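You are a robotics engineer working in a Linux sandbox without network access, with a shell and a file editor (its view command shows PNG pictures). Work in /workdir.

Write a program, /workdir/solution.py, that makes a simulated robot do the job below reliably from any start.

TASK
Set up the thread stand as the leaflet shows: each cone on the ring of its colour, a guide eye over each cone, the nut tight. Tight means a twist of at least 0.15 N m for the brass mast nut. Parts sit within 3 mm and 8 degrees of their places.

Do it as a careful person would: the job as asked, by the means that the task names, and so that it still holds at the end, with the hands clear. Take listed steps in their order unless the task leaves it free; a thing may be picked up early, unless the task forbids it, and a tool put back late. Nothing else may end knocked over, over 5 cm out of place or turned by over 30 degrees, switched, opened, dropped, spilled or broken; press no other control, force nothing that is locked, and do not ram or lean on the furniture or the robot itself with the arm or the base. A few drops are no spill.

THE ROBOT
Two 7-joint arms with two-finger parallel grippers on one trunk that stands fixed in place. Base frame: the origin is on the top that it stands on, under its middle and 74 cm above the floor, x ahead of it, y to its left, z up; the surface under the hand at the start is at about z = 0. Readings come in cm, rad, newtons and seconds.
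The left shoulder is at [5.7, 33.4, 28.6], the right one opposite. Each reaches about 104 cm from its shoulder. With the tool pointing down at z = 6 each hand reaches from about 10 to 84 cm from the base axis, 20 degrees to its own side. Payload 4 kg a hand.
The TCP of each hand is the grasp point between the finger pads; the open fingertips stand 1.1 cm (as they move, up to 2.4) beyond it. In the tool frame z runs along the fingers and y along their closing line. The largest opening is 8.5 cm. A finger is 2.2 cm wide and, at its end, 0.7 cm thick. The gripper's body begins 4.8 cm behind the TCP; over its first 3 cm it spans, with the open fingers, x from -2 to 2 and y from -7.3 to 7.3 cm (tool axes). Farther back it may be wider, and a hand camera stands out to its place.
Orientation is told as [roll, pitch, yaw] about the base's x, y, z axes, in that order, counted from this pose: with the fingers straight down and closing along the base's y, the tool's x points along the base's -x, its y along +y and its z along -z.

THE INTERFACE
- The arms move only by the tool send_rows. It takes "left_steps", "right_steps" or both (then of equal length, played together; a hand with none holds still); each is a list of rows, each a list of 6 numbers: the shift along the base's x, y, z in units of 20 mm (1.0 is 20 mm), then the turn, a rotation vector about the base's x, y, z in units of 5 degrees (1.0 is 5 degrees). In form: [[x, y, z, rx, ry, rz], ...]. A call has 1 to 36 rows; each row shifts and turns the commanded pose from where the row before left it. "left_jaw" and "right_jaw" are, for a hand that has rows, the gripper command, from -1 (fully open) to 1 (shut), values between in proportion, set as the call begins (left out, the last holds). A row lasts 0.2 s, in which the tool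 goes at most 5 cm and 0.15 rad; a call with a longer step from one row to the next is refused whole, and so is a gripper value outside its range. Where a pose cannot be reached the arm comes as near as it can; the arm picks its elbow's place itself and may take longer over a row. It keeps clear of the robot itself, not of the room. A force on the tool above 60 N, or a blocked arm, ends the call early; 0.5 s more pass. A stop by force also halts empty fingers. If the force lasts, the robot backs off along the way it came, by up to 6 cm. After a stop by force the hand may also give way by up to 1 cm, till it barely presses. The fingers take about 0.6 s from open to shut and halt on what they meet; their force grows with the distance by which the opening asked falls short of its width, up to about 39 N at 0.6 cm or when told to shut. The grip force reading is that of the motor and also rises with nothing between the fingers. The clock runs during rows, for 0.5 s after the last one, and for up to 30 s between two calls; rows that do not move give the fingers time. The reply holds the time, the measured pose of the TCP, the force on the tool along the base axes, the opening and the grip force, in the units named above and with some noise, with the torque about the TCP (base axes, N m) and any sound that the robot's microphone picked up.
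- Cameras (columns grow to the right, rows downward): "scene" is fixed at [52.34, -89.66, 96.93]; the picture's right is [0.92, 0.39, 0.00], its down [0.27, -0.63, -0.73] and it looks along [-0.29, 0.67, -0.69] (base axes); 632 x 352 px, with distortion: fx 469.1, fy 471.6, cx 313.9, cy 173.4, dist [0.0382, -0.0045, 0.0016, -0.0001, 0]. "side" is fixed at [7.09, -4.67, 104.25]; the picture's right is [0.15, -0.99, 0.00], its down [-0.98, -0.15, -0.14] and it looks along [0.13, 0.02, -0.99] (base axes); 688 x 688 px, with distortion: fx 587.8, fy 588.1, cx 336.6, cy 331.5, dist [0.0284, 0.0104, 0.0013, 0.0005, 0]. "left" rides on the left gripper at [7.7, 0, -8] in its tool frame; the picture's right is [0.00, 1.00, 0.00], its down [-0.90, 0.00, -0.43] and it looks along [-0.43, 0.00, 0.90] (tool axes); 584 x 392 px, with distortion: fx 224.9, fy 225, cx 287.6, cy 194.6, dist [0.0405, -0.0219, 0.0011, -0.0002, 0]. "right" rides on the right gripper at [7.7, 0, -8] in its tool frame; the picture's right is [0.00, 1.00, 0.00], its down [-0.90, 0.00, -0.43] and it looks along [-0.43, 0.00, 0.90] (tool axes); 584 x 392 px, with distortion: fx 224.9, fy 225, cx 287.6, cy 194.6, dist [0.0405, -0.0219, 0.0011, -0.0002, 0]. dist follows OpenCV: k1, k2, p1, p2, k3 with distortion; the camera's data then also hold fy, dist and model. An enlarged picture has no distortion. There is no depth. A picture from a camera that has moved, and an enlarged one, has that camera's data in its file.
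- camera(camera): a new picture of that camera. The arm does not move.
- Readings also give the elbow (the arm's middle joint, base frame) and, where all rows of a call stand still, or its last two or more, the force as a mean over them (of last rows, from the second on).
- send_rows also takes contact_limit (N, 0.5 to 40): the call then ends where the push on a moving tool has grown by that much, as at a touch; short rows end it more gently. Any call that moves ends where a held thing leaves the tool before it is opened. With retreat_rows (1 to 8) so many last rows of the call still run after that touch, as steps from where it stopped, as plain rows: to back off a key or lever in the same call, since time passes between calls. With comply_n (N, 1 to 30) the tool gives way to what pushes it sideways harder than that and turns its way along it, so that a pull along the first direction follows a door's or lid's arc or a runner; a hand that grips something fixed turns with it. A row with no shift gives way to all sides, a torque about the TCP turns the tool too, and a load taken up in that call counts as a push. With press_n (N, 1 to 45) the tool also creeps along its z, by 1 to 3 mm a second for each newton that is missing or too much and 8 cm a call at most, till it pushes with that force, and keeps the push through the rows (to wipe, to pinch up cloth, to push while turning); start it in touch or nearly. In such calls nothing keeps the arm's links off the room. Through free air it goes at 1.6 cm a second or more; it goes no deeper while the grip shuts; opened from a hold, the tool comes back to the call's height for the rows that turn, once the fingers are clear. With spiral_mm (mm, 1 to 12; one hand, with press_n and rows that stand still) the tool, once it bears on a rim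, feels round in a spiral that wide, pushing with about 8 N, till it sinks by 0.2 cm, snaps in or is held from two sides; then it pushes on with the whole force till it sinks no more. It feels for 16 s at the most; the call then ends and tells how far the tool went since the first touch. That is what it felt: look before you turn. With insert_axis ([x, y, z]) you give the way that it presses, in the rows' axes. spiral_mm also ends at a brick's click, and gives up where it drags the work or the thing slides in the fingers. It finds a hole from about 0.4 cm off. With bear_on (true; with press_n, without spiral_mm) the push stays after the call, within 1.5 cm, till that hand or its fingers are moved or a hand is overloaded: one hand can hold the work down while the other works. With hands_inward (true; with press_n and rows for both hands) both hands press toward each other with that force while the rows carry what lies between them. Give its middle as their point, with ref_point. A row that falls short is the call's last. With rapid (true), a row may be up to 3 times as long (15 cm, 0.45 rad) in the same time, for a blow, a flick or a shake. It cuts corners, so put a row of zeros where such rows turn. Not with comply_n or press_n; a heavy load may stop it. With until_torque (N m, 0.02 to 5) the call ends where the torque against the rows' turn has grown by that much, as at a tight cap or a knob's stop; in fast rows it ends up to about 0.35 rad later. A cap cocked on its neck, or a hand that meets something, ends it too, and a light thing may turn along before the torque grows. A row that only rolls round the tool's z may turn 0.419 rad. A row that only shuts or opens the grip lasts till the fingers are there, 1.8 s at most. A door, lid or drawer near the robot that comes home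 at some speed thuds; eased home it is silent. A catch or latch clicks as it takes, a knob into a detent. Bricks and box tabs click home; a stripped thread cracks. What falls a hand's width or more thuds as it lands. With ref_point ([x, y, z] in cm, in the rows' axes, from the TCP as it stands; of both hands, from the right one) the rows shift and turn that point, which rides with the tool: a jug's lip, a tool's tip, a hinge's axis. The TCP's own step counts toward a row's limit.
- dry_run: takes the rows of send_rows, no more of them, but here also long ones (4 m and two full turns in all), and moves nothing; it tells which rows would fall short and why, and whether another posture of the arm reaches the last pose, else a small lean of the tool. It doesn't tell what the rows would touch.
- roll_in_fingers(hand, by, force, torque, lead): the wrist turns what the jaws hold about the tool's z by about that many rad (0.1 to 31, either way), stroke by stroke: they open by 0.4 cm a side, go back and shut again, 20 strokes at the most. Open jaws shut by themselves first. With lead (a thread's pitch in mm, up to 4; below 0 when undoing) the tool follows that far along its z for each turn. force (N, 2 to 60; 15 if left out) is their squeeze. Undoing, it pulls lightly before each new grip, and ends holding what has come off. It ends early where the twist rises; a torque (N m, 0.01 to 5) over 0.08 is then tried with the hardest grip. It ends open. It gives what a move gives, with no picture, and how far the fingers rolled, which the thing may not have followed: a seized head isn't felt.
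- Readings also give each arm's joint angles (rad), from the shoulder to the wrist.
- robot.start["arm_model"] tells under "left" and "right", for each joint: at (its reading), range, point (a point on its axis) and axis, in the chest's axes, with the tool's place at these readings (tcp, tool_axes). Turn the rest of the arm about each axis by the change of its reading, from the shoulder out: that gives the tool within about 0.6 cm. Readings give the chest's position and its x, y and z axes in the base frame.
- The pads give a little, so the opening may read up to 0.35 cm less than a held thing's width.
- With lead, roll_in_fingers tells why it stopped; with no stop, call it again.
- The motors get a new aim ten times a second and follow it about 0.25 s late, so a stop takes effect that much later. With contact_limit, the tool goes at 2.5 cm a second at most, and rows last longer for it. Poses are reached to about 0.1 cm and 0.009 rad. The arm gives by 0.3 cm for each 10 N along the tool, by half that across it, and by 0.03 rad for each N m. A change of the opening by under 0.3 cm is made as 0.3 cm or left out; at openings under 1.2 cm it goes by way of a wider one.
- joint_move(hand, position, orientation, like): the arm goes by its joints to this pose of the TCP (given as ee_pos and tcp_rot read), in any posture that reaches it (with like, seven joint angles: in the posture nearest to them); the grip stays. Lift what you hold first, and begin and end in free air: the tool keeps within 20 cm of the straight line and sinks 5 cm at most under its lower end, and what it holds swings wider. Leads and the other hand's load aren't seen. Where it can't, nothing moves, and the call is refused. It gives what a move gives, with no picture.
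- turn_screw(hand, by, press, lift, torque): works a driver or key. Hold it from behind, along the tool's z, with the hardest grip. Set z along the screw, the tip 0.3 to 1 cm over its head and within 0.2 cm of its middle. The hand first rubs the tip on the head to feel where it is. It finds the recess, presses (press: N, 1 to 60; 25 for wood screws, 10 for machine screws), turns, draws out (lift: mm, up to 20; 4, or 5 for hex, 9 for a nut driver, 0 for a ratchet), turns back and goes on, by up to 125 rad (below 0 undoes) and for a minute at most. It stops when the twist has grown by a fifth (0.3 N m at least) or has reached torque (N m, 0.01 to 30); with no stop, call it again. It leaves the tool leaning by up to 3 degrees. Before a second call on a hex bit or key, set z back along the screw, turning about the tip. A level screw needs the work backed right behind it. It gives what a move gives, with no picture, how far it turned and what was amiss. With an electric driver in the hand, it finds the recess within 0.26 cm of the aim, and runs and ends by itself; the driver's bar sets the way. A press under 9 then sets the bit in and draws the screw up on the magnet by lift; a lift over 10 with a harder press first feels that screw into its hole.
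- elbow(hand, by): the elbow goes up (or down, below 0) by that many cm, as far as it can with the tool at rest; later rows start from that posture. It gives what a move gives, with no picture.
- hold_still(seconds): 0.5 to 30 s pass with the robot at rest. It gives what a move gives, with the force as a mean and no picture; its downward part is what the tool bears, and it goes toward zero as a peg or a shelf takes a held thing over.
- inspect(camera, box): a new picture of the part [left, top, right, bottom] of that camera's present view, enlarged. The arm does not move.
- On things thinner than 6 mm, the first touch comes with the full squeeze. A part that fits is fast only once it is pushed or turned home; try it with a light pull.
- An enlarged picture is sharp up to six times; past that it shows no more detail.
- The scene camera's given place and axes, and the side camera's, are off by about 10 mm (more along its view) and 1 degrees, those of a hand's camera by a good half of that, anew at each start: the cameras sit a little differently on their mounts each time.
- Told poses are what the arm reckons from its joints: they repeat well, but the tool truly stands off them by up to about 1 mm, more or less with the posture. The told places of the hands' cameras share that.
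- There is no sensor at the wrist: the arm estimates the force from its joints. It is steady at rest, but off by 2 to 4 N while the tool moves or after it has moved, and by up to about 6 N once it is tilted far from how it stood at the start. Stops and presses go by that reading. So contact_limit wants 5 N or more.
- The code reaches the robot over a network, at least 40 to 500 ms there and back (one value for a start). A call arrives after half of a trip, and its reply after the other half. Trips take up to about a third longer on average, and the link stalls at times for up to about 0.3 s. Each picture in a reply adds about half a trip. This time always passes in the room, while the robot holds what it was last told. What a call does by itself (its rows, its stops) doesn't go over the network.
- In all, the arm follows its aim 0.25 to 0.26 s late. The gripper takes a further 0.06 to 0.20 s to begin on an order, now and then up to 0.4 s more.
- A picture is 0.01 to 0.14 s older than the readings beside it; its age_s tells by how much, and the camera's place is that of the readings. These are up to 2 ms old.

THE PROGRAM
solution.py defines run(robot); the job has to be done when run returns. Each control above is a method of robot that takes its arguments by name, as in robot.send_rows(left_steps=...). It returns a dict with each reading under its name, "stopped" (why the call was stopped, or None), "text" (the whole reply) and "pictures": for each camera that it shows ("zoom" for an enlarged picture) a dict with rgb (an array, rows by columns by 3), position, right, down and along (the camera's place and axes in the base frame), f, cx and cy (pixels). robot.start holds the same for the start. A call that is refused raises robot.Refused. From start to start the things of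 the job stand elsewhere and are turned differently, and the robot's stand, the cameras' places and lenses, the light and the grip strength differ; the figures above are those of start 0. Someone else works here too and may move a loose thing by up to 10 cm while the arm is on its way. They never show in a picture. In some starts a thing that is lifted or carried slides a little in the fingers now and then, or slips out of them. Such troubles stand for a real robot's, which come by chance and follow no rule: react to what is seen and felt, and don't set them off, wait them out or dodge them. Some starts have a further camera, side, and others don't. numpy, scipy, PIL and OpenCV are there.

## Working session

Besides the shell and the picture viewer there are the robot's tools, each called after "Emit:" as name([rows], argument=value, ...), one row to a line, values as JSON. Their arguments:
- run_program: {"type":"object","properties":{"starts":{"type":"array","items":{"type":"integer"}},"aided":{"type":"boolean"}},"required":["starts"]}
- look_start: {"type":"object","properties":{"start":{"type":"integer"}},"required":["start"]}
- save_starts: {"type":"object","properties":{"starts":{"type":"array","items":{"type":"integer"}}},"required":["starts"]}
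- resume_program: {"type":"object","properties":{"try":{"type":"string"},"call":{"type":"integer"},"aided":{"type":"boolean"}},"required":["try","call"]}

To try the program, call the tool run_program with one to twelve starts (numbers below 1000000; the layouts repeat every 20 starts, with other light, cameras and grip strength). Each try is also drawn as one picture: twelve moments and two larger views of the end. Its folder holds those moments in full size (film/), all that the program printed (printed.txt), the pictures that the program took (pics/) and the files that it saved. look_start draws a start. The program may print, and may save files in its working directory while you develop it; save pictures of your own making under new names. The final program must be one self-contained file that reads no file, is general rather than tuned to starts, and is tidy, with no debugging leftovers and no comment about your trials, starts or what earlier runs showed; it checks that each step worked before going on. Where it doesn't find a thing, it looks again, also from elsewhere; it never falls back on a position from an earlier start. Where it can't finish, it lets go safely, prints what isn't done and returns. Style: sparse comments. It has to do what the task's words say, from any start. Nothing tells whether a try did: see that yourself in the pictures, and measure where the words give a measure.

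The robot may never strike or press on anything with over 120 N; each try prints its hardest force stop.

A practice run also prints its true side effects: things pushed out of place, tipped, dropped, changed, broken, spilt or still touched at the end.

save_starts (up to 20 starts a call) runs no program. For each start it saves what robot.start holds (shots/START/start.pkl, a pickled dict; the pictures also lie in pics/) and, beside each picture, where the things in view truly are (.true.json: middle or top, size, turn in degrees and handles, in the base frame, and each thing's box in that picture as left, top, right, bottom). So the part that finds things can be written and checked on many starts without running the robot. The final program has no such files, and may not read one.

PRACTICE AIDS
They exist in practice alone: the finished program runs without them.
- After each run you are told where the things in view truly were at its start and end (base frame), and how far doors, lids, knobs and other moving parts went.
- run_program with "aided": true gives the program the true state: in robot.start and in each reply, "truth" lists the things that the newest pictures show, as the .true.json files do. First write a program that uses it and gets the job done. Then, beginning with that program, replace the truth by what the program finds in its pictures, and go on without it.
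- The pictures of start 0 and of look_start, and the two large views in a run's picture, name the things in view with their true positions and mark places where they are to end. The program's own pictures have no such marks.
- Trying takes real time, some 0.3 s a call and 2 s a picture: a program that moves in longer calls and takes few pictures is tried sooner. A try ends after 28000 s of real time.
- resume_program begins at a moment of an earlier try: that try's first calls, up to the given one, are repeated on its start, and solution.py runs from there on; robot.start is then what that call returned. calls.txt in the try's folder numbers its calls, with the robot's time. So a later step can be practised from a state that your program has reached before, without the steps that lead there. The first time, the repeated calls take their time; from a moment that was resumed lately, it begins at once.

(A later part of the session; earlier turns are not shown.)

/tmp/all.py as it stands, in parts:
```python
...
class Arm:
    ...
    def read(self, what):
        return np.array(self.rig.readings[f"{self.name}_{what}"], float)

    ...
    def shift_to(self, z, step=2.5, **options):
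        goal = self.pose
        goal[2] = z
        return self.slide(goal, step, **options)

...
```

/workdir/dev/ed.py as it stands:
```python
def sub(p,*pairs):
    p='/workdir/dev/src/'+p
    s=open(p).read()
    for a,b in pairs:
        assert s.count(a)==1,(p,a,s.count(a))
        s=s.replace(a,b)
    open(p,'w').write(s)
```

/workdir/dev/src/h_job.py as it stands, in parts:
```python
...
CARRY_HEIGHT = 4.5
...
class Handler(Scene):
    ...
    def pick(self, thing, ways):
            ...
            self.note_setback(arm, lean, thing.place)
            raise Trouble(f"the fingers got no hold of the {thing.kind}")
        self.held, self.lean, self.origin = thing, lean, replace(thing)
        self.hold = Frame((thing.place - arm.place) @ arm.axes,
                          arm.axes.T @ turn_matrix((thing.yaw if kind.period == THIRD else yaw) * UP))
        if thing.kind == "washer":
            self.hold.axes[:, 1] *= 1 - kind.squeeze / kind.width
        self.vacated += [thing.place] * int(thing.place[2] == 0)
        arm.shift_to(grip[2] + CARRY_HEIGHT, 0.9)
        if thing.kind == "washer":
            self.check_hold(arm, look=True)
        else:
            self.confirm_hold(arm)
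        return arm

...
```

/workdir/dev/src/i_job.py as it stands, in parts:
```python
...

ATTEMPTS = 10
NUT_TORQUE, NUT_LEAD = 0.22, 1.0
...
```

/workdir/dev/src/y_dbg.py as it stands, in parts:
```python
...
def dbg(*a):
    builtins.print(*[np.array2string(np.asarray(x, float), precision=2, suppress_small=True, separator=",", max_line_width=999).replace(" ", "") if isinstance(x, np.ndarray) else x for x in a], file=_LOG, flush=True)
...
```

View /tmp/a.png

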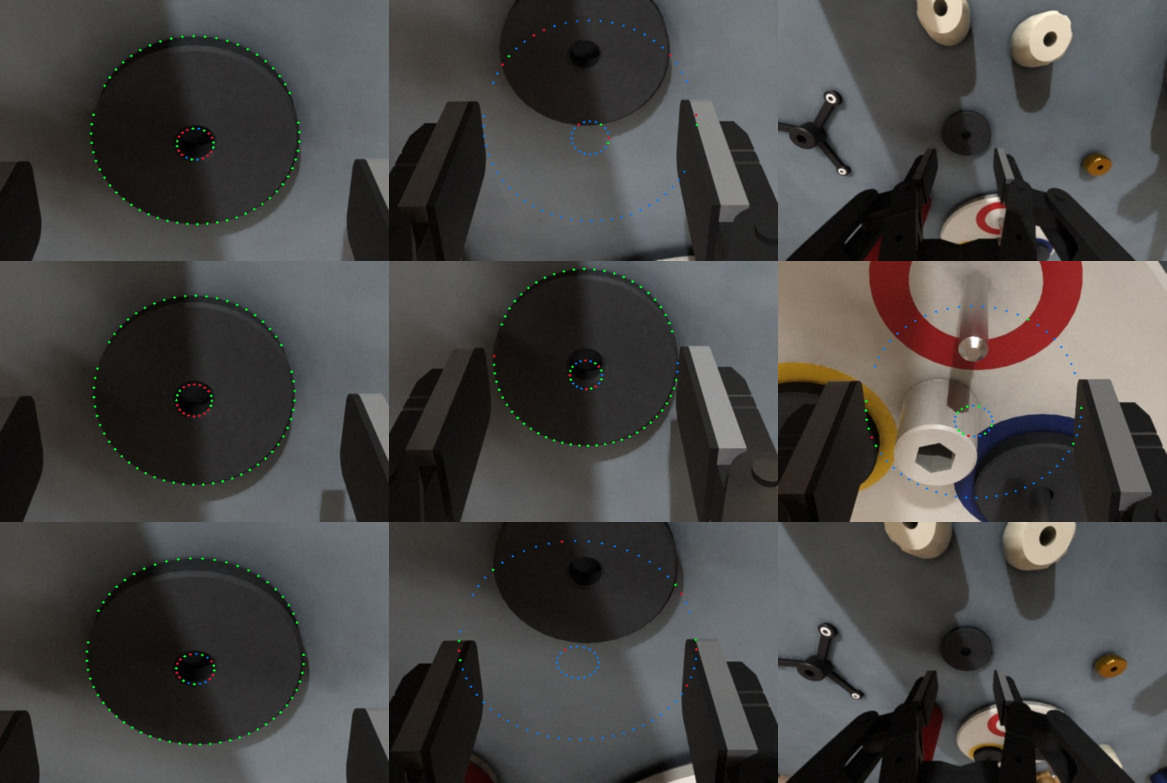

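```bash
cd /workdir; cat dev/z_exp_washer.py; ls -d runs/015*; grep -h -E "^EXP|^W " runs/015*/dbg.txt | cut -c1-170 | head -50
```

```text
def run(robot):
    job = Job(SPY(robot))
    job.first_glance(); job.keep_at(job.get_ready)
    step = job.steps[0]; seat = Thing("washer", job.base.place + job.base.axes @ step.seat, job.base.yaw)
    thing, ways = min([(t, job.transfers(t, seat)) for t in job.loose("washer")], key=lambda o: o[1][0][0] if o[1] else 99)
    arm, lean, yaw = job.hover_over(thing, ways)
    job.measure(arm, thing, 1.5)
    grip = grip_poses("washer", thing.place, [yaw], lean)[0]
    arm.slide(raised(grip, 3.5), contact_limit=7)
    for rep in range(5):
        for ask, tips in ((4.85, 0.18), (4.5, 0.2), (4.2, 0.25), (4.7, 0.1)):
            if not job.measure(arm, thing, 1.5):
                job.things.remove(thing); job.scan_for_missing(job.look_round(thing.place))
                thing, ways = min([(t, job.transfers(t, seat)) for t in job.loose("washer")], key=lambda o: o[1][0][0] if o[1] else 99)
                arm, lean, yaw = job.hover_over(thing, ways); job.measure(arm, thing, 1.5)
            KINDS["washer"].tips = tips
            grip = grip_poses("washer", thing.place, [yaw], lean)[0]
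            arm.slide(raised(grip, 2)); arm.slide(grip, contact_limit=7)
            arm.set_jaws(ask); f1 = arm.emptied; o1 = arm.opening, float(arm.read("grasp_force"))
            arm.follow([arm.pose] * 3); o2 = arm.opening, float(arm.read("grasp_force")); arm.emptied = False
            job.held, job.lean = thing, lean
            job.hold = Frame((thing.place - arm.place) @ arm.axes, arm.axes.T @ turn_matrix(yaw * UP)); job.hold.axes[:, 1] *= ask / 5.4
            arm.shift_to(grip[2] + 3.5, 0.9); o3 = arm.opening, float(arm.read("grasp_force"))
            ok = job.measure_hold(arm)
            dbg("EXP", ask, tips, f1, o1, o2, o3, arm.emptied, ok, "sq %.2f" % (np.linalg.norm(job.hold.axes[:, 1]) * 5.4))
            if ok: arm.slide(grip, 0.9)
            job.held = None; arm.set_jaws(7.0); arm.shift_to(grip[2] + 3.5)
    job.back_out()
    for step, (ask, tips) in zip(job.steps, ((4.5, 0.2), (4.2, 0.25), (4.7, 0.15))):
        KINDS["washer"].tips, KINDS["washer"].squeeze = tips, 5.4 - ask
        dbg("EXP insert", ask)
        job.keep_at(job.fit_part, step)
runs/015_start0
runs/015_start5
runs/015_start7
EXP 4.85 0.18 False (4.83, 2.9) (4.83, 2.8) (4.83, 2.7) False True sq 4.94
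EXP 4.5 0.2 False (4.48, 7.1) (4.48, 7.6) (4.48, 7.1) False True sq 4.61
EXP 4.2 0.25 False (4.35, 9.3) (4.35, 9.6) (4.19, 33.6) False True sq 4.41
EXP 4.7 0.1 False (4.8, 3.8) (4.8, 3.8) (4.77, 3.5) False True sq 4.92
EXP 4.85 0.18 False (4.8, 3.3) (4.8, 2.8) (4.8, 2.7) False True sq 4.96
EXP 4.5 0.2 False (4.64, 5.3) (4.64, 4.8) (4.64, 5.0) False True sq 4.78
EXP 4.2 0.25 True (4.64, 14.8) (4.61, 23.9) (4.24, 0.0) True True sq 4.44
EXP 4.7 0.1 False (4.67, 5.4) (4.67, 5.3) (4.64, 4.3) False True sq 4.78
EXP 4.85 0.18 False (4.93, 2.2) (4.93, 2.8) (4.93, 1.5) False True sq 5.04
EXP 4.5 0.2 False (4.64, 5.0) (4.64, 4.8) (4.51, 0.0) True False sq 4.50
EXP 4.2 0.25 False (4.4, 8.8) (4.4, 8.7) (4.35, 8.8) False True sq 4.52
EXP 4.7 0.1 True (4.88, 3.4) (4.8, 2.8) (4.8, 3.2) False True sq 4.95
EXP 4.85 0.18 False (4.83, 3.0) (4.83, 2.7) (4.8, 2.6) False True sq 4.99
EXP 4.5 0.2 False (4.48, 7.5) (4.48, 7.7) (4.48, 8.4) False True sq 4.60
EXP 4.2 0.25 False (4.56, 1.8) (4.35, 8.8) (4.35, 9.0) False True sq 4.50
EXP 4.7 0.1 True (4.83, 3.8) (4.88, 3.6) (4.72, 0.0) True False sq 4.70
EXP 4.85 0.18 False (4.93, 2.5) (4.93, 1.6) (4.93, 1.9) False True sq 5.05
EXP 4.5 0.2 False (4.64, 5.4) (4.64, 5.2) (4.64, 4.6) False True sq 4.80
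EXP 4.2 0.25 False (4.35, 15.8) (4.35, 9.3) (4.35, 9.3) False True sq 4.49
EXP 4.7 0.1 False (4.64, 6.5) (4.67, 6.5) (4.64, 6.1) False True sq 4.67
EXP insert 4.5
EXP insert 4.2
EXP insert 4.7
EXP 4.85 0.18 False (4.98, 2.4) (4.98, 2.8) (4.98, 2.2) False True sq 5.04
EXP 4.5 0.2 False (4.67, 5.1) (4.67, 4.8) (4.67, 4.6) False True sq 4.78
EXP 4.2 0.25 False (4.48, 7.6) (4.48, 8.0) (4.48, 7.3) False True sq 4.62
EXP 4.7 0.1 True (4.6, 0.1) (4.79, 2.7) (4.79, 2.9) False True sq 4.97
EXP 4.85 0.18 False (4.86, 2.4) (4.86, 2.4) (4.86, 2.7) False True sq 5.03
EXP 4.5 0.2 False (4.67, 5.0) (4.67, 5.1) (4.67, 4.8) False True sq 4.81
EXP 4.2 0.25 False (4.48, 7.7) (4.45, 7.8) (4.45, 7.2) False True sq 4.57
EXP 4.7 0.1 False (4.79, 3.4) (4.79, 3.5) (4.75, 2.7) False True sq 4.91
EXP 4.85 0.18 False (4.98, 1.9) (4.98, 2.2) (4.98, 1.6) False True sq 5.13
EXP 4.5 0.2 False (4.67, 4.7) (4.67, 5.4) (4.64, 4.5) False True sq 4.81
EXP 4.2 0.25 False (4.48, 8.0) (4.48, 7.9) (4.45, 7.5) False True sq 4.60
EXP 4.7 0.1 False (4.79, 4.0) (4.79, 3.2) (4.79, 2.8) False True sq 4.94
EXP 4.85 0.18 False (4.86, 2.4) (4.86, 2.6) (4.86, 2.0) False True sq 5.02
EXP 4.5 0.2 False (4.71, 5.6) (4.71, 5.8) (4.67, 5.2) False True sq 4.73
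EXP 4.2 0.25 False (4.56, 7.8) (4.56, 7.5) (4.52, 7.8) False True sq 4.56
EXP 4.7 0.1 False (4.83, 4.0) (4.83, 3.9) (4.83, 3.7) False True sq 4.88
EXP 4.85 0.18 False (4.98, 3.5) (4.98, 3.1) (4.98, 2.4) False True sq 5.00
EXP 4.5 0.2 False (4.67, 6.0) (4.67, 5.6) (4.67, 5.5) False True sq 4.74
EXP 4.2 0.25 False (4.52, 8.8) (4.52, 8.2) (4.48, 7.9) False True sq 4.58
EXP 4.7 0.1 True (4.98, 4.5) (4.79, 3.4) (4.79, 3.2) False True sq 4.94
EXP insert 4.5
EXP insert 4.2
EXP insert 4.7
EXP 4.85 0.18 False (4.98, 2.8) (5.02, 3.1) (4.98, 2.8) False True sq 4.97
EXP 4.5 0.2 False (4.79, 5.2) (4.79, 4.9) (4.75, 4.4) False True sq 4.78
EXP 4.2 0.25 False (4.6, 7.5) (4.6, 7.9) (4.56, 7.2) False True sq 4.60
EXP 4.7 0.1 False (4.9, 3.0) (4.9, 3.3) (4.9, 3.0) False True sq 4.89
```

```bash
cd /workdir; cat > dev/t_wgrip.py <<'E'
import glob,re,sys,collections,numpy as np
rows=[]
for f in sorted(glob.glob('/workdir/runs/0*_start*/dbg.txt')):
    run=int(f.split('/')[-2][:3])
    if run<int(sys.argv[1]) or run in (22,23,24,25,29,30,31): continue
    txt=open(f).read()
    for m in re.finditer(r'^pick washer \S+ (\w+) \[([-\d.]+),.*?(?=^pick |^STEP |\Z)',txt,re.S|re.M):
        b=m.group(0)
        if 'gripped' not in b: continue
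        pre,post=b.split('gripped',1)
        moves=re.findall(r'move \w+ \S+ miss (\S+) \S+ F (\S+) .*? o (\S+)(.*)',pre)
        n=pre.count('left the tool'); k=min(n,1)+1
        F0=eval(moves[-k-1][1]); F1=eval(moves[-k][1]); dz=eval(moves[-k][0])[2]
        first=post.split('let down')[0]
        o,g=post.split()[:2]
        rows.append((n,'DROP' in first, 'DROP' in post or 'sit right' in post,F1[2]-F0[2],dz,float(o),float(g),f.split('/')[-2],m.group(1),float(m.group(2)),'left the tool' in post.split('\n')[1]))
for n in (0,1,2):
    r=[x for x in rows if x[0]==n]
    print(n,len(r),'drop in lift',sum(x[1] for x in r),'drop any',sum(x[2] for x in r),'lift interrupted',sum(x[10] for x in r),'dFz %.2f dz %.3f open %.2f force %.1f'%tuple(np.mean([x[3:7] for x in r],0)))
for x in rows:
    if x[2]: print(x[0],x[1],'%.1f %.2f'%x[3:5],*x[5:])
c=collections.defaultdict(list)
for x in rows: c[x[7]].append(x[0])
print({k[4:]:v for k,v in c.items() if sum(v)})
E
python3 dev/t_wgrip.py 16
```

```text
Traceback (most recent call last):
  File "/workdir/dev/t_wgrip.py", line 13, in <module>
    F0=eval(moves[-k-1][1]); F1=eval(moves[-k][1]); dz=eval(moves[-k][0])[2]
            ~~~~~^^^^^^
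IndexError: list index out of range
```

```bash
cd /workdir; sed -i 's/        F0=eval/        if len(moves)<k+1: continue\n        F0=eval/' dev/t_wgrip.py; python3 dev/t_wgrip.py 16
```

```text
0 182 drop in lift 3 drop any 11 lift interrupted 3 dFz 1.22 dz 0.048 open 4.95 force 3.3
1 34 drop in lift 0 drop any 2 lift interrupted 1 dFz 0.06 dz -0.003 open 4.95 force 3.1
2 10 drop in lift 4 drop any 4 lift interrupted 3 dFz -0.06 dz -0.012 open 5.07 force 3.5
0 True 0.9 0.12 5.0 3.6 017_start223 right 0.0 False
0 True 2.2 0.15 4.6 15.0 017_start229 right 0.0 True
2 True 0.0 -0.06 5.0 6.2 017_start236 right -15.0 True
1 False -0.8 -0.04 4.96 3.1 018_start223 right -8.0 False
0 False 1.2 0.02 5.0 2.9 018_start241 right 8.0 False
0 False 0.7 0.05 4.88 3.4 020_start293 right -30.0 False
0 False 0.5 -0.00 4.98 1.6 020_start298 right 22.0 False
0 False -0.1 0.01 4.97 2.3 021_start320 right -15.0 False
0 False 1.0 0.02 4.93 3.5 021_start326 left 0.0 False
0 False 1.2 0.02 4.91 2.2 021_start330 left 0.0 False
0 False 1.0 0.05 4.88 3.0 021_start330 right 0.0 False
0 True 0.9 0.06 4.96 2.9 026_start352 right -8.0 True
0 False 1.7 0.10 4.79 4.2 026_start352 right -8.0 False
2 True 0.4 -0.05 5.0 2.9 033_start415 right -30.0 True
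2 True 2.3 -0.01 4.89 2.0 037_start415 left 0.0 False
1 False -0.1 -0.07 4.91 4.4 037_start415 left 8.0 True
2 True -0.5 0.01 5.17 1.0 037_start415 left -8.0 True
{'start223': [1, 0, 1], 'start224': [0, 1, 0], 'start228': [0, 1, 1], 'start229': [2, 0, 1, 0], 'start230': [0, 1, 0], 'start236': [0, 1, 0], 'start239': [0, 0, 1], 'start243': [0, 1, 0], 'start246': [0, 1, 0], 'start256': [1, 0, 1], 'start259': [0, 0, 1], 'start265': [0, 1, 0], 'start266': [0, 1, 1], 'start268': [0, 1, 0], 'start270': [0, 0, 1], 'start272': [0, 0, 1], 'start274': [0, 0, 1], 'start287': [0, 1, 0], 'start323': [0, 1, 0], 'start324': [2, 0, 0], 'start325': [0, 0, 2], 'start331': [1, 0, 0], 'start353': [0, 0, 1], 'start354': [0, 1, 0], 'start355': [0, 0, 1], 'start356': [0, 1, 0], 'start360': [1, 0, 1], 'start415': [2, 1, 2, 0], 'start417': [1, 0, 0]}
```

```bash
cd /workdir/dev; python3 - <<'E'
from ed import sub
sub('h_job.py',
('''        arm.shift_to(grip[2] + CARRY_HEIGHT, 0.9)
        if thing.kind == "washer":
''','''        risen = arm.shift_to(grip[2] + CARRY_HEIGHT, 0.9)
        if thing.kind == "washer":
            if not risen:
                arm.shift_to(grip[2] + CARRY_HEIGHT, 0.9)
'''))
sub('i_job.py',('ATTEMPTS = 10','ATTEMPTS = 14'))
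E
cp -r src src_v10; cd ..; python3 dev/build.py
```

```text
2144 lines
```

Emit:
run_program(starts=[426,427,428,429,430,431,432,433,434,435,436,437])

```text
start 426: the program ran to its end; ended at 780 s after 427 calls; force stops 0; side effects: none; picture: runs/038_start426/film.png
truly, at the start (base frame, cm): thread stand base middle [26.3, 42.7, 2.7], turned -97.0 degrees; felt washer middle [17.9, 82.1, 0.4], turned -71.0 degrees; cone holder middle [46.2, 30.9, 1.7], turned 2.0 degrees; felt washer middle [10.0, 64.8, 0.4], turned 177.0 degrees; cone holder middle [17.4, 28.6, 1.7], turned -97.0 degrees; felt washer middle [50.4, 70.9, 0.4], turned -100.0 degrees; cone holder middle [18.7, 20.7, 1.7], turned 65.0 degrees; blue thread cone middle [33.6, 64.5, 5.0], turned 139.0 degrees; red thread cone middle [38.1, 8.2, 5.0], turned 179.0 degrees; yellow thread cone middle [32.5, 78.5, 5.0], turned -25.0 degrees; stand mast middle [43.8, 39.0, 10.1], turned -79.0 degrees; thread guide middle [30.4, 21.9, 0.8], turned -54.0 degrees; brass mast nut middle [10.9, 10.2, 0.7], turned -73.0 degrees; hip section middle [37.7, -9.5, 1.2], turned -102.0 degrees; rib section middle [46.5, -9.5, 1.2], turned -86.0 degrees; chest section middle [27.8, -9.5, 1.2], turned -79.0 degrees
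truly, at the end (base frame, cm): thread stand base middle [26.3, 42.7, 2.7], turned -97.0 degrees; felt washer middle [24.2, 47.7, 1.8], turned -93.0 degrees; cone holder middle [31.7, 42.0, 3.9], turned 55.0 degrees; felt washer middle [31.7, 42.1, 1.8], turned 118.0 degrees; cone holder middle [23.0, 38.5, 3.9], turned -60.0 degrees; felt washer middle [23.0, 38.4, 1.8], turned -139.0 degrees; cone holder middle [24.3, 47.8, 3.9], turned -167.0 degrees; blue thread cone middle [31.7, 42.0, 7.2], turned 105.0 degrees; red thread cone middle [24.2, 47.7, 7.2], turned -106.0 degrees; yellow thread cone middle [22.9, 38.5, 7.2], turned -64.0 degrees; stand mast middle [26.3, 42.8, 10.7], turned -37.0 degrees; thread guide middle [25.8, 44.0, 18.2], turned 22.0 degrees; brass mast nut middle [26.3, 42.8, 19.7], turned -46.0 degrees; midriff section middle [26.3, -51.9, 1.2], turned -108.0 degrees
The thread stand is set up.

start 427: the program ran to its end; ended at 699 s after 372 calls; force stops 0; side effects: none; picture: runs/038_start427/film.png
truly, at the start (base frame, cm): thread stand base middle [27.4, -10.3, 2.7], turned -89.0 degrees; felt washer middle [45.2, 11.7, 0.4], turned 10.0 degrees; cone holder middle [8.9, -42.8, 1.7], turned 31.0 degrees; felt washer middle [25.8, 13.7, 0.4], turned -11.0 degrees; cone holder middle [7.8, -17.7, 1.7], turned -112.0 degrees; felt washer middle [37.0, 10.6, 0.4], turned -106.0 degrees; cone holder middle [20.3, -35.4, 1.7], turned 133.0 degrees; blue thread cone middle [36.8, 18.8, 5.0], turned 101.0 degrees; red thread cone middle [45.6, -45.6, 5.0], turned 154.0 degrees; yellow thread cone middle [47.6, -1.3, 5.0], turned -45.0 degrees; stand mast middle [45.9, -12.2, 10.1], turned -65.0 degrees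; thread guide middle [33.6, -35.4, 0.8], turned -22.0 degrees; brass mast nut middle [32.4, 3.3, 0.7], turned 36.0 degrees; green thread cone middle [48.0, -32.0, 5.0], turned 90.0 degrees; leaflet middle [63.3, -11.0, 13.3], turned -91.0 degrees; mast block middle [45.9, -12.2, 1.8], turned -65.0 degrees
truly, at the end (base frame, cm): thread stand base middle [27.4, -10.3, 2.7], turned -89.0 degrees; felt washer middle [24.6, -5.7, 1.8], turned 83.0 degrees; cone holder middle [24.8, -15.0, 3.9], turned 153.0 degrees; felt washer middle [32.8, -10.2, 1.8], turned -56.0 degrees; cone holder middle [32.8, -10.2, 3.9], turned -76.0 degrees; felt washer middle [24.7, -15.2, 1.8], turned -134.0 degrees; cone holder middle [24.6, -5.7, 3.9], turned 157.0 degrees; blue thread cone middle [32.8, -10.2, 7.2], turned 79.0 degrees; red thread cone middle [24.6, -5.7, 7.2], turned -131.0 degrees; yellow thread cone middle [24.8, -15.0, 7.2], turned -37.0 degrees; stand mast middle [27.3, -10.4, 10.7], turned -27.0 degrees; thread guide middle [26.7, -9.2, 18.2], turned 31.0 degrees; brass mast nut middle [27.4, -10.4, 19.7], turned 20.0 degrees; chest section middle [27.8, -64.5, 1.2], turned -79.0 degrees; hip section middle [37.7, -64.6, 1.2], turned -102.0 degrees
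The thread stand is set up.

start 428: the program ran to its end; ended at 678 s after 363 calls; force stops 0; side effects: none; picture: runs/038_start428/film.png
truly, at the start (base frame, cm): thread stand base middle [31.2, -7.1, 2.7], turned -88.0 degrees; felt washer middle [15.3, 26.4, 0.4], turned 14.0 degrees; cone holder middle [24.0, -23.2, 1.7], turned 74.0 degrees; felt washer middle [10.0, 7.6, 0.4], turned -100.0 degrees; cone holder middle [24.5, -32.8, 1.7], turned 94.0 degrees; felt washer middle [28.9, 20.0, 0.4], turned -147.0 degrees; cone holder middle [16.5, -9.7, 1.7], turned 24.0 degrees; blue thread cone middle [47.0, 8.1, 5.0], turned 125.0 degrees; red thread cone middle [14.3, -21.9, 5.0], turned -7.0 degrees; yellow thread cone middle [50.1, 21.7, 5.0], turned -79.0 degrees; stand mast middle [46.7, -10.2, 10.1], turned -88.0 degrees; thread guide middle [34.9, -28.3, 0.8], turned 27.0 degrees; brass mast nut middle [25.6, 9.1, 0.7], turned -44.0 degrees; mast block middle [46.7, -10.1, 1.8], turned -88.0 degrees; leaflet middle [63.1, -8.9, 13.3], turned -92.0 degrees; green thread cone middle [48.0, -27.0, 5.0], turned 90.0 degrees
truly, at the end (base frame, cm): thread stand base middle [31.2, -7.1, 2.7], turned -88.0 degrees; felt washer middle [28.7, -11.8, 1.8], turned 63.0 degrees; cone holder middle [28.4, -2.4, 3.9], turned 83.0 degrees; felt washer middle [28.4, -2.4, 1.8], turned -93.0 degrees; cone holder middle [28.7, -11.8, 3.9], turned 102.0 degrees; felt washer middle [36.6, -6.9, 1.8], turned -175.0 degrees; cone holder middle [36.7, -6.9, 3.9], turned 33.0 degrees; blue thread cone middle [36.7, -7.0, 7.2], turned 104.0 degrees; red thread cone middle [28.4, -2.5, 7.2], turned -29.0 degrees; yellow thread cone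 middle [28.7, -11.8, 7.2], turned -134.0 degrees; stand mast middle [31.2, -7.0, 10.7], turned -88.0 degrees; thread guide middle [30.5, -5.9, 18.2], turned 32.0 degrees; brass mast nut middle [31.2, -7.0, 19.7], turned -77.0 degrees; chest section middle [27.8, -59.5, 1.2], turned -79.0 degrees; form plate middle [26.5, -72.5, 1.3], turned -84.0 degrees; hip section middle [37.8, -59.5, 1.2], turned -102.0 degrees
The thread stand is set up.

start 429: the program ran to its end; ended at 751 s after 451 calls; force stops 0; side effects: none; picture: runs/038_start429/film.png
truly, at the start (base frame, cm): thread stand base middle [31.6, -5.9, 2.7], turned -94.0 degrees; felt washer middle [46.0, 13.8, 0.4], turned 62.0 degrees; cone holder middle [26.8, -22.5, 1.7], turned -58.0 degrees; felt washer middle [54.3, 25.6, 0.4], turned 5.0 degrees; cone holder middle [25.3, -33.4, 1.7], turned 71.0 degrees; felt washer middle [34.1, 13.1, 0.4], turned 57.0 degrees; cone holder middle [14.9, -17.0, 1.7], turned -131.0 degrees; blue thread cone middle [33.3, 22.9, 5.0], turned 25.0 degrees; red thread cone middle [47.2, -15.2, 5.0], turned 100.0 degrees; yellow thread cone middle [35.8, -23.9, 5.0], turned 71.0 degrees; stand mast middle [47.7, -5.1, 10.1], turned -95.0 degrees; thread guide middle [36.7, -40.9, 0.8], turned -95.0 degrees; brass mast nut middle [31.2, -30.8, 0.7], turned 91.0 degrees; green thread cone middle [48.0, -27.0, 5.0], turned 90.0 degrees; leaflet middle [63.1, -4.1, 13.3], turned -89.0 degrees; rib section middle [46.5, -59.5, 1.2], turned -86.0 degrees
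truly, at the end (base frame, cm): thread stand base middle [31.6, -5.9, 2.7], turned -94.0 degrees; felt washer middle [29.2, -1.2, 1.8], turned 34.0 degrees; cone holder middle [29.2, -1.1, 3.9], turned -47.0 degrees; felt washer middle [36.9, -6.3, 1.8], turned -36.0 degrees; cone holder middle [28.7, -10.4, 3.9], turned 80.0 degrees; felt washer middle [28.7, -10.5, 1.8], turned 4.0 degrees; cone holder middle [37.0, -6.3, 3.9], turned -105.0 degrees; blue thread cone middle [37.1, -6.3, 7.2], turned 0.0 degrees; red thread cone middle [29.3, -1.2, 7.2], turned 101.0 degrees; yellow thread cone middle [28.7, -10.4, 7.2], turned 98.0 degrees; stand mast middle [31.6, -5.9, 10.7], turned -94.0 degrees; thread guide middle [31.0, -4.7, 18.2], turned 26.0 degrees; brass mast nut middle [31.6, -5.9, 19.7], turned 117.0 degrees; chest section middle [27.8, -59.5, 1.2], turned -79.0 degrees; form plate middle [26.5, -72.5, 1.3], turned -84.0 degrees; hip section middle [37.8, -59.5, 1.2], turned -102.0 degrees
truly, parts that move: light switch rocker turns from -7 (shut) to 7 (open) degrees: 7 at the start, 7 to 7 on the way, 7 at the end
Trying again: the washer slipped out of the fingers.
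Trying again: the cone slipped out of the fingers.
Trying again: the mast slipped out of the fingers.
The thread stand is set up.

start 430: the program ran to its end; ended at 818 s after 530 calls; force stops 0; side effects: none; picture: runs/038_start430/film.png
truly, at the start (base frame, cm): thread stand base middle [20.2, -6.0, 2.7], turned 10.0 degrees; felt washer middle [32.0, 15.3, 0.4], turned -41.0 degrees; cone holder middle [36.8, -27.0, 1.7], turned 100.0 degrees; felt washer middle [35.0, 28.1, 0.4], turned -24.0 degrees; cone holder middle [23.8, -30.1, 1.7], turned -9.0 degrees; felt washer middle [11.5, 10.3, 0.4], turned -97.0 degrees; cone holder middle [17.3, -26.7, 1.7], turned 93.0 degrees; blue thread cone middle [40.9, 18.5, 5.0], turned 93.0 degrees; red thread cone middle [38.2, -11.6, 5.0], turned 48.0 degrees; yellow thread cone middle [47.8, 8.1, 5.0], turned -97.0 degrees; stand mast middle [47.6, -9.5, 10.1], turned -101.0 degrees; thread guide middle [33.2, -42.6, 0.8], turned -72.0 degrees; brass mast nut middle [46.1, -0.2, 0.7], turned 61.0 degrees; green thread cone middle [48.0, -27.0, 5.0], turned 90.0 degrees; mast block middle [47.6, -9.5, 1.8], turned -101.0 degrees; leaflet middle [63.2, -3.5, 13.3], turned -90.0 degrees
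truly, at the end (base frame, cm): thread stand base middle [20.2, -6.0, 2.7], turned 10.0 degrees; felt washer middle [19.3, -0.7, 1.8], turned -89.0 degrees; cone holder middle [19.2, -0.7, 3.9], turned 95.0 degrees; felt washer middle [25.4, -7.9, 1.8], turned -57.0 degrees; cone holder middle [25.3, -7.9, 3.9], turned 2.0 degrees; felt washer middle [16.1, -9.6, 1.8], turned -153.0 degrees; cone holder middle [16.2, -9.5, 3.9], turned 103.0 degrees; blue thread cone middle [19.2, -0.7, 7.2], turned 48.0 degrees; red thread cone middle [16.2, -9.6, 7.2], turned 28.0 degrees; yellow thread cone middle [25.3, -7.9, 7.2], turned -136.0 degrees; stand mast middle [20.2, -6.0, 10.7], turned -108.0 degrees; thread guide middle [20.0, -4.7, 18.2], turned 10.0 degrees; brass mast nut middle [20.2, -6.0, 19.7], turned 68.0 degrees; chest section middle [27.8, -59.5, 1.2], turned -79.0 degrees; form plate middle [26.5, -72.5, 1.3], turned -84.0 degrees; hip section middle [37.7, -59.6, 1.2], turned -102.0 degrees
Trying again: the washer slipped out of the fingers.
Trying again: the washer had fallen.
Trying again: the cone does not sit right in the fingers.
Trying again: the cone does not sit right in the fingers.
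The thread stand is set up.

start 431: the program ran to its end; ended at 719 s after 398 calls; force stops 0; side effects: none; picture: runs/038_start431/film.png
truly, at the start (base frame, cm): thread stand base middle [31.2, 6.0, 2.7], turned 5.0 degrees; felt washer middle [37.7, 31.8, 0.4], turned -174.0 degrees; cone holder middle [10.4, -19.4, 1.7], turned 9.0 degrees; felt washer middle [14.4, 23.1, 0.4], turned -2.0 degrees; cone holder middle [29.9, -8.8, 1.7], turned 155.0 degrees; felt washer middle [28.0, 22.3, 0.4], turned 96.0 degrees; cone holder middle [17.3, -1.0, 1.7], turned -177.0 degrees; blue thread cone middle [19.1, 33.7, 5.0], turned 94.0 degrees; red thread cone middle [32.0, -16.5, 5.0], turned -21.0 degrees; yellow thread cone middle [44.8, 22.2, 5.0], turned 113.0 degrees; stand mast middle [46.5, 6.7, 10.1], turned -96.0 degrees; thread guide middle [20.4, -29.2, 0.8], turned -177.0 degrees; brass mast nut middle [20.5, -19.5, 0.7], turned -179.0 degrees; green thread cone middle [48.0, -17.0, 5.0], turned 90.0 degrees; mast block middle [46.5, 6.7, 1.8], turned -96.0 degrees; leaflet middle [62.5, 1.6, 13.3], turned -91.0 degrees
truly, at the end (base frame, cm): thread stand base middle [31.2, 6.0, 2.7], turned 5.0 degrees; felt washer middle [30.7, 11.4, 1.8], turned -177.0 degrees; cone holder middle [26.8, 2.9, 3.9], turned 44.0 degrees; felt washer middle [26.8, 2.9, 1.8], turned 20.0 degrees; cone holder middle [30.7, 11.4, 3.9], turned 167.0 degrees; felt washer middle [36.1, 3.7, 1.8], turned 140.0 degrees; cone holder middle [36.1, 3.7, 3.9], turned 145.0 degrees; blue thread cone middle [30.7, 11.4, 7.2], turned 78.0 degrees; red thread cone middle [26.8, 2.9, 7.2], turned 8.0 degrees; yellow thread cone middle [36.1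, 3.7, 7.2], turned 89.0 degrees; stand mast middle [31.2, 6.0, 10.7], turned -54.0 degrees; thread guide middle [32.4, 5.4, 18.2], turned -117.0 degrees; brass mast nut middle [31.2, 6.0, 19.7], turned -162.0 degrees; form plate middle [26.5, -62.5, 1.3], turned -84.0 degrees; chest section middle [27.8, -49.5, 1.2], turned -79.0 degrees; belly section middle [36.1, -62.0, 1.2], turned -95.0 degrees
The thread stand is set up.

start 432: the program ran to its end; ended at 729 s after 449 calls; force stops 0; side effects: none; picture: runs/038_start432/film.png
truly, at the start (base frame, cm): thread stand base middle [30.5, -5.0, 2.7], turned -90.0 degrees; felt washer middle [44.1, 14.8, 0.4], turned 111.0 degrees; cone holder middle [20.2, -35.3, 1.7], turned 119.0 degrees; felt washer middle [9.7, 20.3, 0.4], turned -78.0 degrees; cone holder middle [26.4, -20.0, 1.7], turned -87.0 degrees; felt washer middle [24.8, 12.7, 0.4], turned -163.0 degrees; cone holder middle [15.1, -21.3, 1.7], turned 24.0 degrees; blue thread cone middle [34.2, 13.7, 5.0], turned 6.0 degrees; red thread cone middle [47.5, -16.2, 5.0], turned 87.0 degrees; yellow thread cone middle [56.6, 17.7, 5.0], turned -100.0 degrees; stand mast middle [45.8, -7.1, 10.1], turned -72.0 degrees; thread guide middle [34.8, -33.0, 0.8], turned -85.0 degrees; brass mast nut middle [41.4, -19.7, 0.7], turned -8.0 degrees; green thread cone middle [48.0, -27.0, 5.0], turned 90.0 degrees; leaflet middle [64.0, -9.2, 13.3], turned -89.0 degrees; mast block middle [45.8, -7.1, 1.8], turned -72.0 degrees
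truly, at the end (base frame, cm): thread stand base middle [30.5, -5.0, 2.7], turned -90.0 degrees; felt washer middle [35.9, -5.0, 1.8], turned 96.0 degrees; cone holder middle [27.8, -9.7, 3.9], turned 130.0 degrees; felt washer middle [27.8, -9.6, 1.8], turned 128.0 degrees; cone holder middle [35.9, -5.0, 3.9], turned -95.0 degrees; felt washer middle [27.8, -0.3, 1.8], turned -179.0 degrees; cone holder middle [27.8, -0.4, 3.9], turned 2.0 degrees; blue thread cone middle [35.9, -5.0, 7.2], turned -9.0 degrees; red thread cone middle [27.8, -0.4, 7.2], turned 80.0 degrees; yellow thread cone middle [27.8, -9.6, 7.2], turned -130.0 degrees; stand mast middle [30.5, -5.0, 10.7], turned -92.0 degrees; thread guide middle [31.9, -5.0, 18.2], turned -92.0 degrees; brass mast nut middle [30.5, -5.0, 19.7], turned -26.0 degrees; chest section middle [27.8, -59.5, 1.2], turned -79.0 degrees; form plate middle [26.5, -72.5, 1.3], turned -84.0 degrees; hip section middle [37.8, -59.5, 1.2], turned -102.0 degrees
truly, parts that move: light switch rocker turns from -7 (shut) to 7 (open) degrees: 7 at the start, 7 to 7 on the way, 7 at the end
Trying again: the nut slipped out of the fingers.
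The thread stand is set up.

start 433: the program ran to its end; ended at 789 s after 383 calls; force stops 0; side effects: none; picture: runs/038_start433/film.png
truly, at the start (base frame, cm): thread stand base middle [17.8, 8.8, 2.7], turned -90.0 degrees; felt washer middle [16.1, 34.2, 0.4], turned 67.0 degrees; cone holder middle [9.5, -15.6, 1.7], turned -77.0 degrees; felt washer middle [18.6, 24.8, 0.4], turned -169.0 degrees; cone holder middle [0.8, -14.3, 1.7], turned 96.0 degrees; felt washer middle [30.4, 28.3, 0.4], turned -45.0 degrees; cone holder middle [35.4, -27.0, 1.7], turned 170.0 degrees; blue thread cone middle [38.5, 19.5, 5.0], turned 88.0 degrees; red thread cone middle [37.4, -2.3, 5.0], turned 11.0 degrees; yellow thread cone middle [32.8, 38.7, 5.0], turned 154.0 degrees; stand mast middle [36.7, 9.5, 10.1], turned -115.0 degrees; thread guide middle [22.8, -10.8, 0.8], turned -55.0 degrees; brass mast nut middle [20.0, -28.4, 0.7], turned 160.0 degrees; green thread cone middle [38.0, -12.0, 5.0], turned 90.0 degrees; leaflet middle [53.7, 6.1, 13.3], turned -91.0 degrees; mast block middle [36.7, 9.5, 1.8], turned -115.0 degrees
truly, at the end (base frame, cm): thread stand base middle [17.8, 8.8, 2.7], turned -90.0 degrees; felt washer middle [15.1, 4.2, 1.8], turned 150.0 degrees; cone holder middle [15.0, 4.1, 3.9], turned -28.0 degrees; felt washer middle [15.1, 13.5, 1.8], turned -154.0 degrees; cone holder middle [15.0, 13.5, 3.9], turned 157.0 degrees; felt washer middle [23.2, 8.8, 1.8], turned -17.0 degrees; cone holder middle [23.1, 8.8, 3.9], turned -145.0 degrees; blue thread cone middle [23.1, 8.8, 7.2], turned 58.0 degrees; red thread cone middle [15.1, 13.5, 7.2], turned 76.0 degrees; yellow thread cone middle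 [15.1, 4.1, 7.2], turned 64.0 degrees; stand mast middle [17.8, 8.7, 10.7], turned -149.0 degrees; thread guide middle [19.1, 8.8, 18.2], turned -91.0 degrees; brass mast nut middle [17.8, 8.7, 19.7], turned 152.0 degrees; belly section middle [26.1, -57.0, 1.2], turned -95.0 degrees; form plate middle [16.5, -57.5, 1.3], turned -84.0 degrees; shoulder section middle [35.5, -57.0, 1.2], turned -105.0 degrees
The thread stand is set up.

start 434: the program ran to its end; ended at 718 s after 427 calls; force stops 0; side effects: none; picture: runs/038_start434/film.png
truly, at the start (base frame, cm): thread stand base middle [26.6, -11.3, 2.7], turned 88.0 degrees; felt washer middle [40.4, 13.2, 0.4], turned -149.0 degrees; cone holder middle [20.9, -26.2, 1.7], turned -14.0 degrees; felt washer middle [33.0, 4.4, 0.4], turned 157.0 degrees; cone holder middle [40.3, -46.2, 1.7], turned 15.0 degrees; felt washer middle [5.4, 10.0, 0.4], turned -102.0 degrees; cone holder middle [41.4, -19.3, 1.7], turned 100.0 degrees; blue thread cone middle [28.9, 13.6, 5.0], turned -126.0 degrees; red thread cone middle [32.8, -28.2, 5.0], turned -94.0 degrees; yellow thread cone middle [40.9, -2.4, 5.0], turned -90.0 degrees; stand mast middle [41.7, -11.3, 10.1], turned -103.0 degrees; thread guide middle [10.5, -45.1, 0.8], turned 91.0 degrees; brass mast nut middle [12.5, 2.8, 0.7], turned -85.0 degrees; green thread cone middle [43.0, -32.0, 5.0], turned 90.0 degrees; leaflet middle [57.7, -9.7, 13.3], turned -90.0 degrees; mast block middle [41.7, -11.3, 1.8], turned -103.0 degrees
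truly, at the end (base frame, cm): thread stand base middle [26.6, -11.3, 2.7], turned 88.0 degrees; felt washer middle [29.5, -6.7, 1.8], turned 144.0 degrees; cone holder middle [29.2, -16.1, 3.9], turned -1.0 degrees; felt washer middle [21.2, -11.2, 1.8], turned 101.0 degrees; cone holder middle [29.5, -6.7, 3.9], turned 88.0 degrees; felt washer middle [29.2, -16.0, 1.8], turned -164.0 degrees; cone holder middle [21.2, -11.1, 3.9], turned 166.0 degrees; blue thread cone middle [21.2, -11.1, 7.2], turned -158.0 degrees; red thread cone middle [29.1, -16.1, 7.2], turned -88.0 degrees; yellow thread cone middle [29.4, -6.8, 7.2], turned -107.0 degrees; stand mast middle [26.6, -11.3, 10.7], turned -92.0 degrees; thread guide middle [27.3, -12.5, 18.2], turned -153.0 degrees; brass mast nut middle [26.6, -11.3, 19.7], turned -130.0 degrees; chest section middle [22.8, -64.5, 1.2], turned -79.0 degrees; hip section middle [32.8, -64.5, 1.2], turned -102.0 degrees
Trying again: the washer slipped out of the fingers.
The thread stand is set up.

start 435: the program ran to its end; ended at 727 s after 438 calls; force stops 0; side effects: none; picture: runs/038_start435/film.png
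truly, at the start (base frame, cm): thread stand base middle [32.2, -2.6, 2.7], turned 5.0 degrees; felt washer middle [10.3, 17.3, 0.4], turned -131.0 degrees; cone holder middle [8.5, -15.4, 1.7], turned 43.0 degrees; felt washer middle [15.6, 31.8, 0.4], turned -56.0 degrees; cone holder middle [30.4, 15.3, 1.7], turned -119.0 degrees; felt washer middle [24.8, 27.4, 0.4], turned 81.0 degrees; cone holder middle [10.6, -22.5, 1.7], turned -32.0 degrees; blue thread cone middle [34.4, 40.8, 5.0], turned -41.0 degrees; red thread cone middle [31.4, -17.9, 5.0], turned 0.0 degrees; yellow thread cone middle [47.7, 27.4, 5.0], turned -179.0 degrees; stand mast middle [45.4, 13.9, 10.1], turned -122.0 degrees; thread guide middle [26.0, -30.5, 0.8], turned 76.0 degrees; brass mast nut middle [14.6, -1.2, 0.7], turned 59.0 degrees; green thread cone middle [48.0, -17.0, 5.0], turned 90.0 degrees; leaflet middle [63.0, 0.9, 13.3], turned -87.0 degrees; mast block middle [45.4, 13.9, 1.8], turned -122.0 degrees
truly, at the end (base frame, cm): thread stand base middle [32.1, -2.4, 2.7], turned 4.0 degrees; felt washer middle [31.8, 2.9, 1.8], turned 168.0 degrees; cone holder middle [31.8, 2.9, 3.9], turned 76.0 degrees; felt washer middle [27.6, -5.4, 1.8], turned -11.0 degrees; cone holder middle [37.0, -4.8, 3.9], turned -159.0 degrees; felt washer middle [36.9, -4.8, 1.8], turned 92.0 degrees; cone holder middle [27.6, -5.4, 3.9], turned -16.0 degrees; blue thread cone middle [31.8, 2.9, 7.2], turned -105.0 degrees; red thread cone middle [27.6, -5.4, 7.2], turned -12.0 degrees; yellow thread cone middle [37.0, -4.9, 7.2], turned 131.0 degrees; stand mast middle [32.1, -2.4, 10.7], turned -116.0 degrees; thread guide middle [31.0, -3.2, 18.2], turned 123.0 degrees; brass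 mast nut middle [32.1, -2.4, 19.7], turned 68.0 degrees; form plate middle [26.5, -62.5, 1.3], turned -84.0 degrees; chest section middle [27.8, -49.5, 1.2], turned -79.0 degrees; belly section middle [36.1, -62.0, 1.2], turned -95.0 degrees
Trying again: the cone is not where it was.
Trying again: the cone slipped out of the fingers.
The thread stand is set up.

start 436: the program ran to its end; ended at 863 s after 396 calls; force stops 0; side effects: none; picture: runs/038_start436/film.png
truly, at the start (base frame, cm): thread stand base middle [26.2, 10.1, 2.7], turned -91.0 degrees; felt washer middle [6.2, 21.0, 0.4], turned -25.0 degrees; cone holder middle [19.2, -17.5, 1.7], turned -176.0 degrees; felt washer middle [29.6, 26.6, 0.4], turned 170.0 degrees; cone holder middle [10.6, 1.3, 1.7], turned -153.0 degrees; felt washer middle [16.1, 32.4, 0.4], turned 144.0 degrees; cone holder middle [30.5, -26.9, 1.7], turned 29.0 degrees; blue thread cone middle [33.1, 35.4, 5.0], turned -107.0 degrees; red thread cone middle [41.7, -0.9, 5.0], turned 135.0 degrees; yellow thread cone middle [41.2, 26.3, 5.0], turned -126.0 degrees; stand mast middle [42.1, 8.7, 10.1], turned -93.0 degrees; thread guide middle [33.2, -14.9, 0.8], turned -65.0 degrees; brass mast nut middle [22.1, -5.5, 0.7], turned 78.0 degrees; green thread cone middle [43.0, -12.0, 5.0], turned 90.0 degrees; leaflet middle [58.4, 10.0, 13.3], turned -90.0 degrees; mast block middle [42.1, 8.7, 1.8], turned -93.0 degrees
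truly, at the end (base frame, cm): thread stand base middle [26.2, 10.1, 2.7], turned -91.0 degrees; felt washer middle [23.6, 14.9, 1.8], turned -56.0 degrees; cone holder middle [23.6, 14.8, 3.9], turned -146.0 degrees; felt washer middle [31.7, 10.0, 1.8], turned 166.0 degrees; cone holder middle [23.5, 5.5, 3.9], turned -123.0 degrees; felt washer middle [23.5, 5.5, 1.8], turned 85.0 degrees; cone holder middle [31.6, 10.0, 3.9], turned 73.0 degrees; blue thread cone middle [31.6, 10.0, 7.2], turned -152.0 degrees; red thread cone middle [23.6, 14.8, 7.2], turned 134.0 degrees; yellow thread cone middle [23.5, 5.4, 7.2], turned -179.0 degrees; stand mast middle [26.2, 10.1, 10.7], turned -90.0 degrees; thread guide middle [27.6, 10.1, 18.2], turned -91.0 degrees; brass mast nut middle [26.2, 10.1, 19.7], turned 79.0 degrees; form plate middle [21.5, -57.5, 1.3], turned -84.0 degrees; belly section middle [31.1, -57.0, 1.2], turned -95.0 degrees; chest section middle [22.8, -44.5, 1.2], turned -79.0 degrees
Trying again: the washer is not where it was.
The thread stand is set up.

start 437: the program ran to its end; ended at 855 s after 483 calls; force stops 0; side effects: none; picture: runs/038_start437/film.png
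truly, at the start (base frame, cm): thread stand base middle [31.3, 9.7, 2.7], turned 89.0 degrees; felt washer middle [44.2, 31.0, 0.4], turned 89.0 degrees; cone holder middle [31.6, -9.4, 1.7], turned 6.0 degrees; felt washer middle [24.2, 39.1, 0.4], turned -175.0 degrees; cone holder middle [13.0, 5.9, 1.7], turned -129.0 degrees; felt washer middle [23.7, 24.5, 0.4], turned 10.0 degrees; cone holder middle [18.8, -33.1, 1.7], turned -97.0 degrees; blue thread cone middle [33.8, 25.0, 5.0], turned 133.0 degrees; red thread cone middle [38.9, -7.6, 5.0], turned 96.0 degrees; yellow thread cone middle [35.0, 35.9, 5.0], turned 152.0 degrees; stand mast middle [46.7, 10.0, 10.1], turned -70.0 degrees; thread guide middle [30.9, -24.2, 0.8], turned -73.0 degrees; brass mast nut middle [24.1, -13.9, 0.7], turned 8.0 degrees; green thread cone middle [48.0, -17.0, 5.0], turned 90.0 degrees; mast block middle [46.7, 10.0, 1.8], turned -70.0 degrees; leaflet middle [63.3, 1.4, 13.3], turned -92.0 degrees
truly, at the end (base frame, cm): thread stand base middle [31.3, 9.7, 2.7], turned 89.0 degrees; felt washer middle [34.2, 14.3, 1.8], turned 59.0 degrees; cone holder middle [25.9, 9.8, 3.9], turned -32.0 degrees; felt washer middle [33.9, 5.0, 1.8], turned -148.0 degrees; cone holder middle [34.1, 14.3, 3.9], turned -151.0 degrees; felt washer middle [25.9, 9.8, 1.8], turned -12.0 degrees; cone holder middle [33.9, 4.9, 3.9], turned -61.0 degrees; blue thread cone middle [25.9, 9.7, 7.2], turned 72.0 degrees; red thread cone middle [33.9, 4.9, 7.2], turned 97.0 degrees; yellow thread cone middle [34.2, 14.3, 7.2], turned 120.0 degrees; stand mast middle [31.3, 9.6, 10.7], turned -89.0 degrees; thread guide middle [32.0, 10.8, 18.2], turned -32.0 degrees; brass mast nut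 middle [31.3, 9.6, 19.7], turned 18.0 degrees; form plate middle [26.5, -62.5, 1.3], turned -84.0 degrees; chest section middle [27.8, -49.5, 1.2], turned -79.0 degrees; belly section middle [36.1, -62.0, 1.2], turned -95.0 degrees
Trying again: the holder is not where it was.
Trying again: the cone slipped out of the fingers.
The thread stand is set up.
```

```bash
cd /workdir; for s in 429 430 435 436 437; do echo == $s; grep -E "DROP|TROUBLE|inserted: short [0-9]\.[3-9]|inserted: short [1-9]|guide is off" runs/038_start$s/dbg.txt | cut -c1-70; done; grep -B7 "cone does not sit" runs/038_start430/dbg.txt | sed 's/miss \S* \S* F/F/; s/sag.* o / o /' | cut -c1-150; grep -B3 "is not where" runs/038_start43[567]/dbg.txt | grep -E "fit|TROUBLE" | cut -c1-140
```

```text
== 429
DROP washer [34.,13.19,6.69] 3.45 times; it has an f, cx and cy of its
TROUBLE the washer slipped out of the fingers
DROP cone [35.86,-23.72,12.69] ght_elbow: [4.32, -33.0, 70.58]
TROUBLE the cone slipped out of the fingers
DROP mast [47.81,-5.11,21.41] .55
TROUBLE the mast slipped out of the fingers
  guide is off by -5.9 deg
  guide is off by -0.8 deg
== 430
DROP washer [19.17,-0.65,9.21] 3.18 times; it has an f, cx and cy of i
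TROUBLE the washer slipped out of the fingers
TROUBLE the washer had fallen
TROUBLE the cone does not sit right in the fingers
TROUBLE the cone does not sit right in the fingers
  guide is off by -6.7 deg
  guide is off by -0.1 deg
== 435
  inserted: short 2.99 F [-0.6,3.9,-0.9]
  inserted: short 2.90 F [1.1,2.2,0.4]
TROUBLE the cone is not where it was
DROP cone [55.5,31.4,23.88]  [3.6, -33.89, 70.59]
TROUBLE the cone slipped out of the fingers
  guide is off by -5.8 deg
  guide is off by -0.6 deg
== 436
TROUBLE the washer is not where it was
  guide is off by -5.3 deg
  guide is off by -0.1 deg
== 437
TROUBLE the holder is not where it was
DROP cone [38.96,-7.6,12.72] 
TROUBLE the cone slipped out of the fingers
  guide is off by -7.6 deg
  guide is off by -1.2 deg
  fit cone yellow [47.68,8.17,0.01] yaw 0.000 match 0.88 #87 c299
    move left [47.68,8.17,8.15,2.23,0.] F [-0.1,0.,-1.]  o 6.48  
    move left [47.68,8.18,8.14,2.23,0.] F [-0.2,-0.1,-0.3]  o 4.81  
  gripped 4.81 37.
    move left [47.69,8.18,12.65,2.23,0.] F [0.2,-0.8,-1.6]  o 4.48  
  hold cone [-0.35,0.1,-0.11] [-5.26,9.23,0.] sq 4.80 match 0.25 #88 c303
  hold cone [-0.15,0.02,-0.18] [-14.43,-112.07,-0.71] sq 4.80 match 0.25 #89 c303
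TROUBLE the cone does not sit right in the fingers
--
  fit cone blue [40.74,18.49,0.] yaw 0.000 match 0.94 #105 c357
    move left [40.74,18.49,8.15,2.62,0.] F [0.2,0.2,0.2]  o 6.4  
    move left [40.74,18.48,8.14,2.62,-0.] F [0.,0.,0.3]  o 4.72  
  gripped 4.72 32.4
    move left [40.74,18.48,12.65,2.62,-0.] F [0.2,0.1,-1.3]  o 4.29  
  hold cone [-0.43,-0.12,0.2] [-0.23,-3.99,-0.] sq 4.80 match 0.14 #106 c361
  hold cone [-0.25,0.06,-0.9] [1.18,-98.56,0.06] sq 4.80 match 0.21 #107 c361
TROUBLE the cone does not sit right in the fingers
runs/038_start435/dbg.txt-  fit cone yellow [48.04,27.08,0.] yaw 0.000 match 0.03 #80 c239
runs/038_start435/dbg.txt:TROUBLE the cone is not where it was
runs/038_start436/dbg.txt-  fit washer  [29.04,27.02,0.] yaw 0.000 match 0.01 #24 c74
runs/038_start436/dbg.txt:TROUBLE the washer is not where it was
runs/038_start437/dbg.txt-  fit holder  [30.96,-8.9,0.02] yaw 0.000 match 0.02 #60 c236
runs/038_start437/dbg.txt:TROUBLE the holder is not where it was
```

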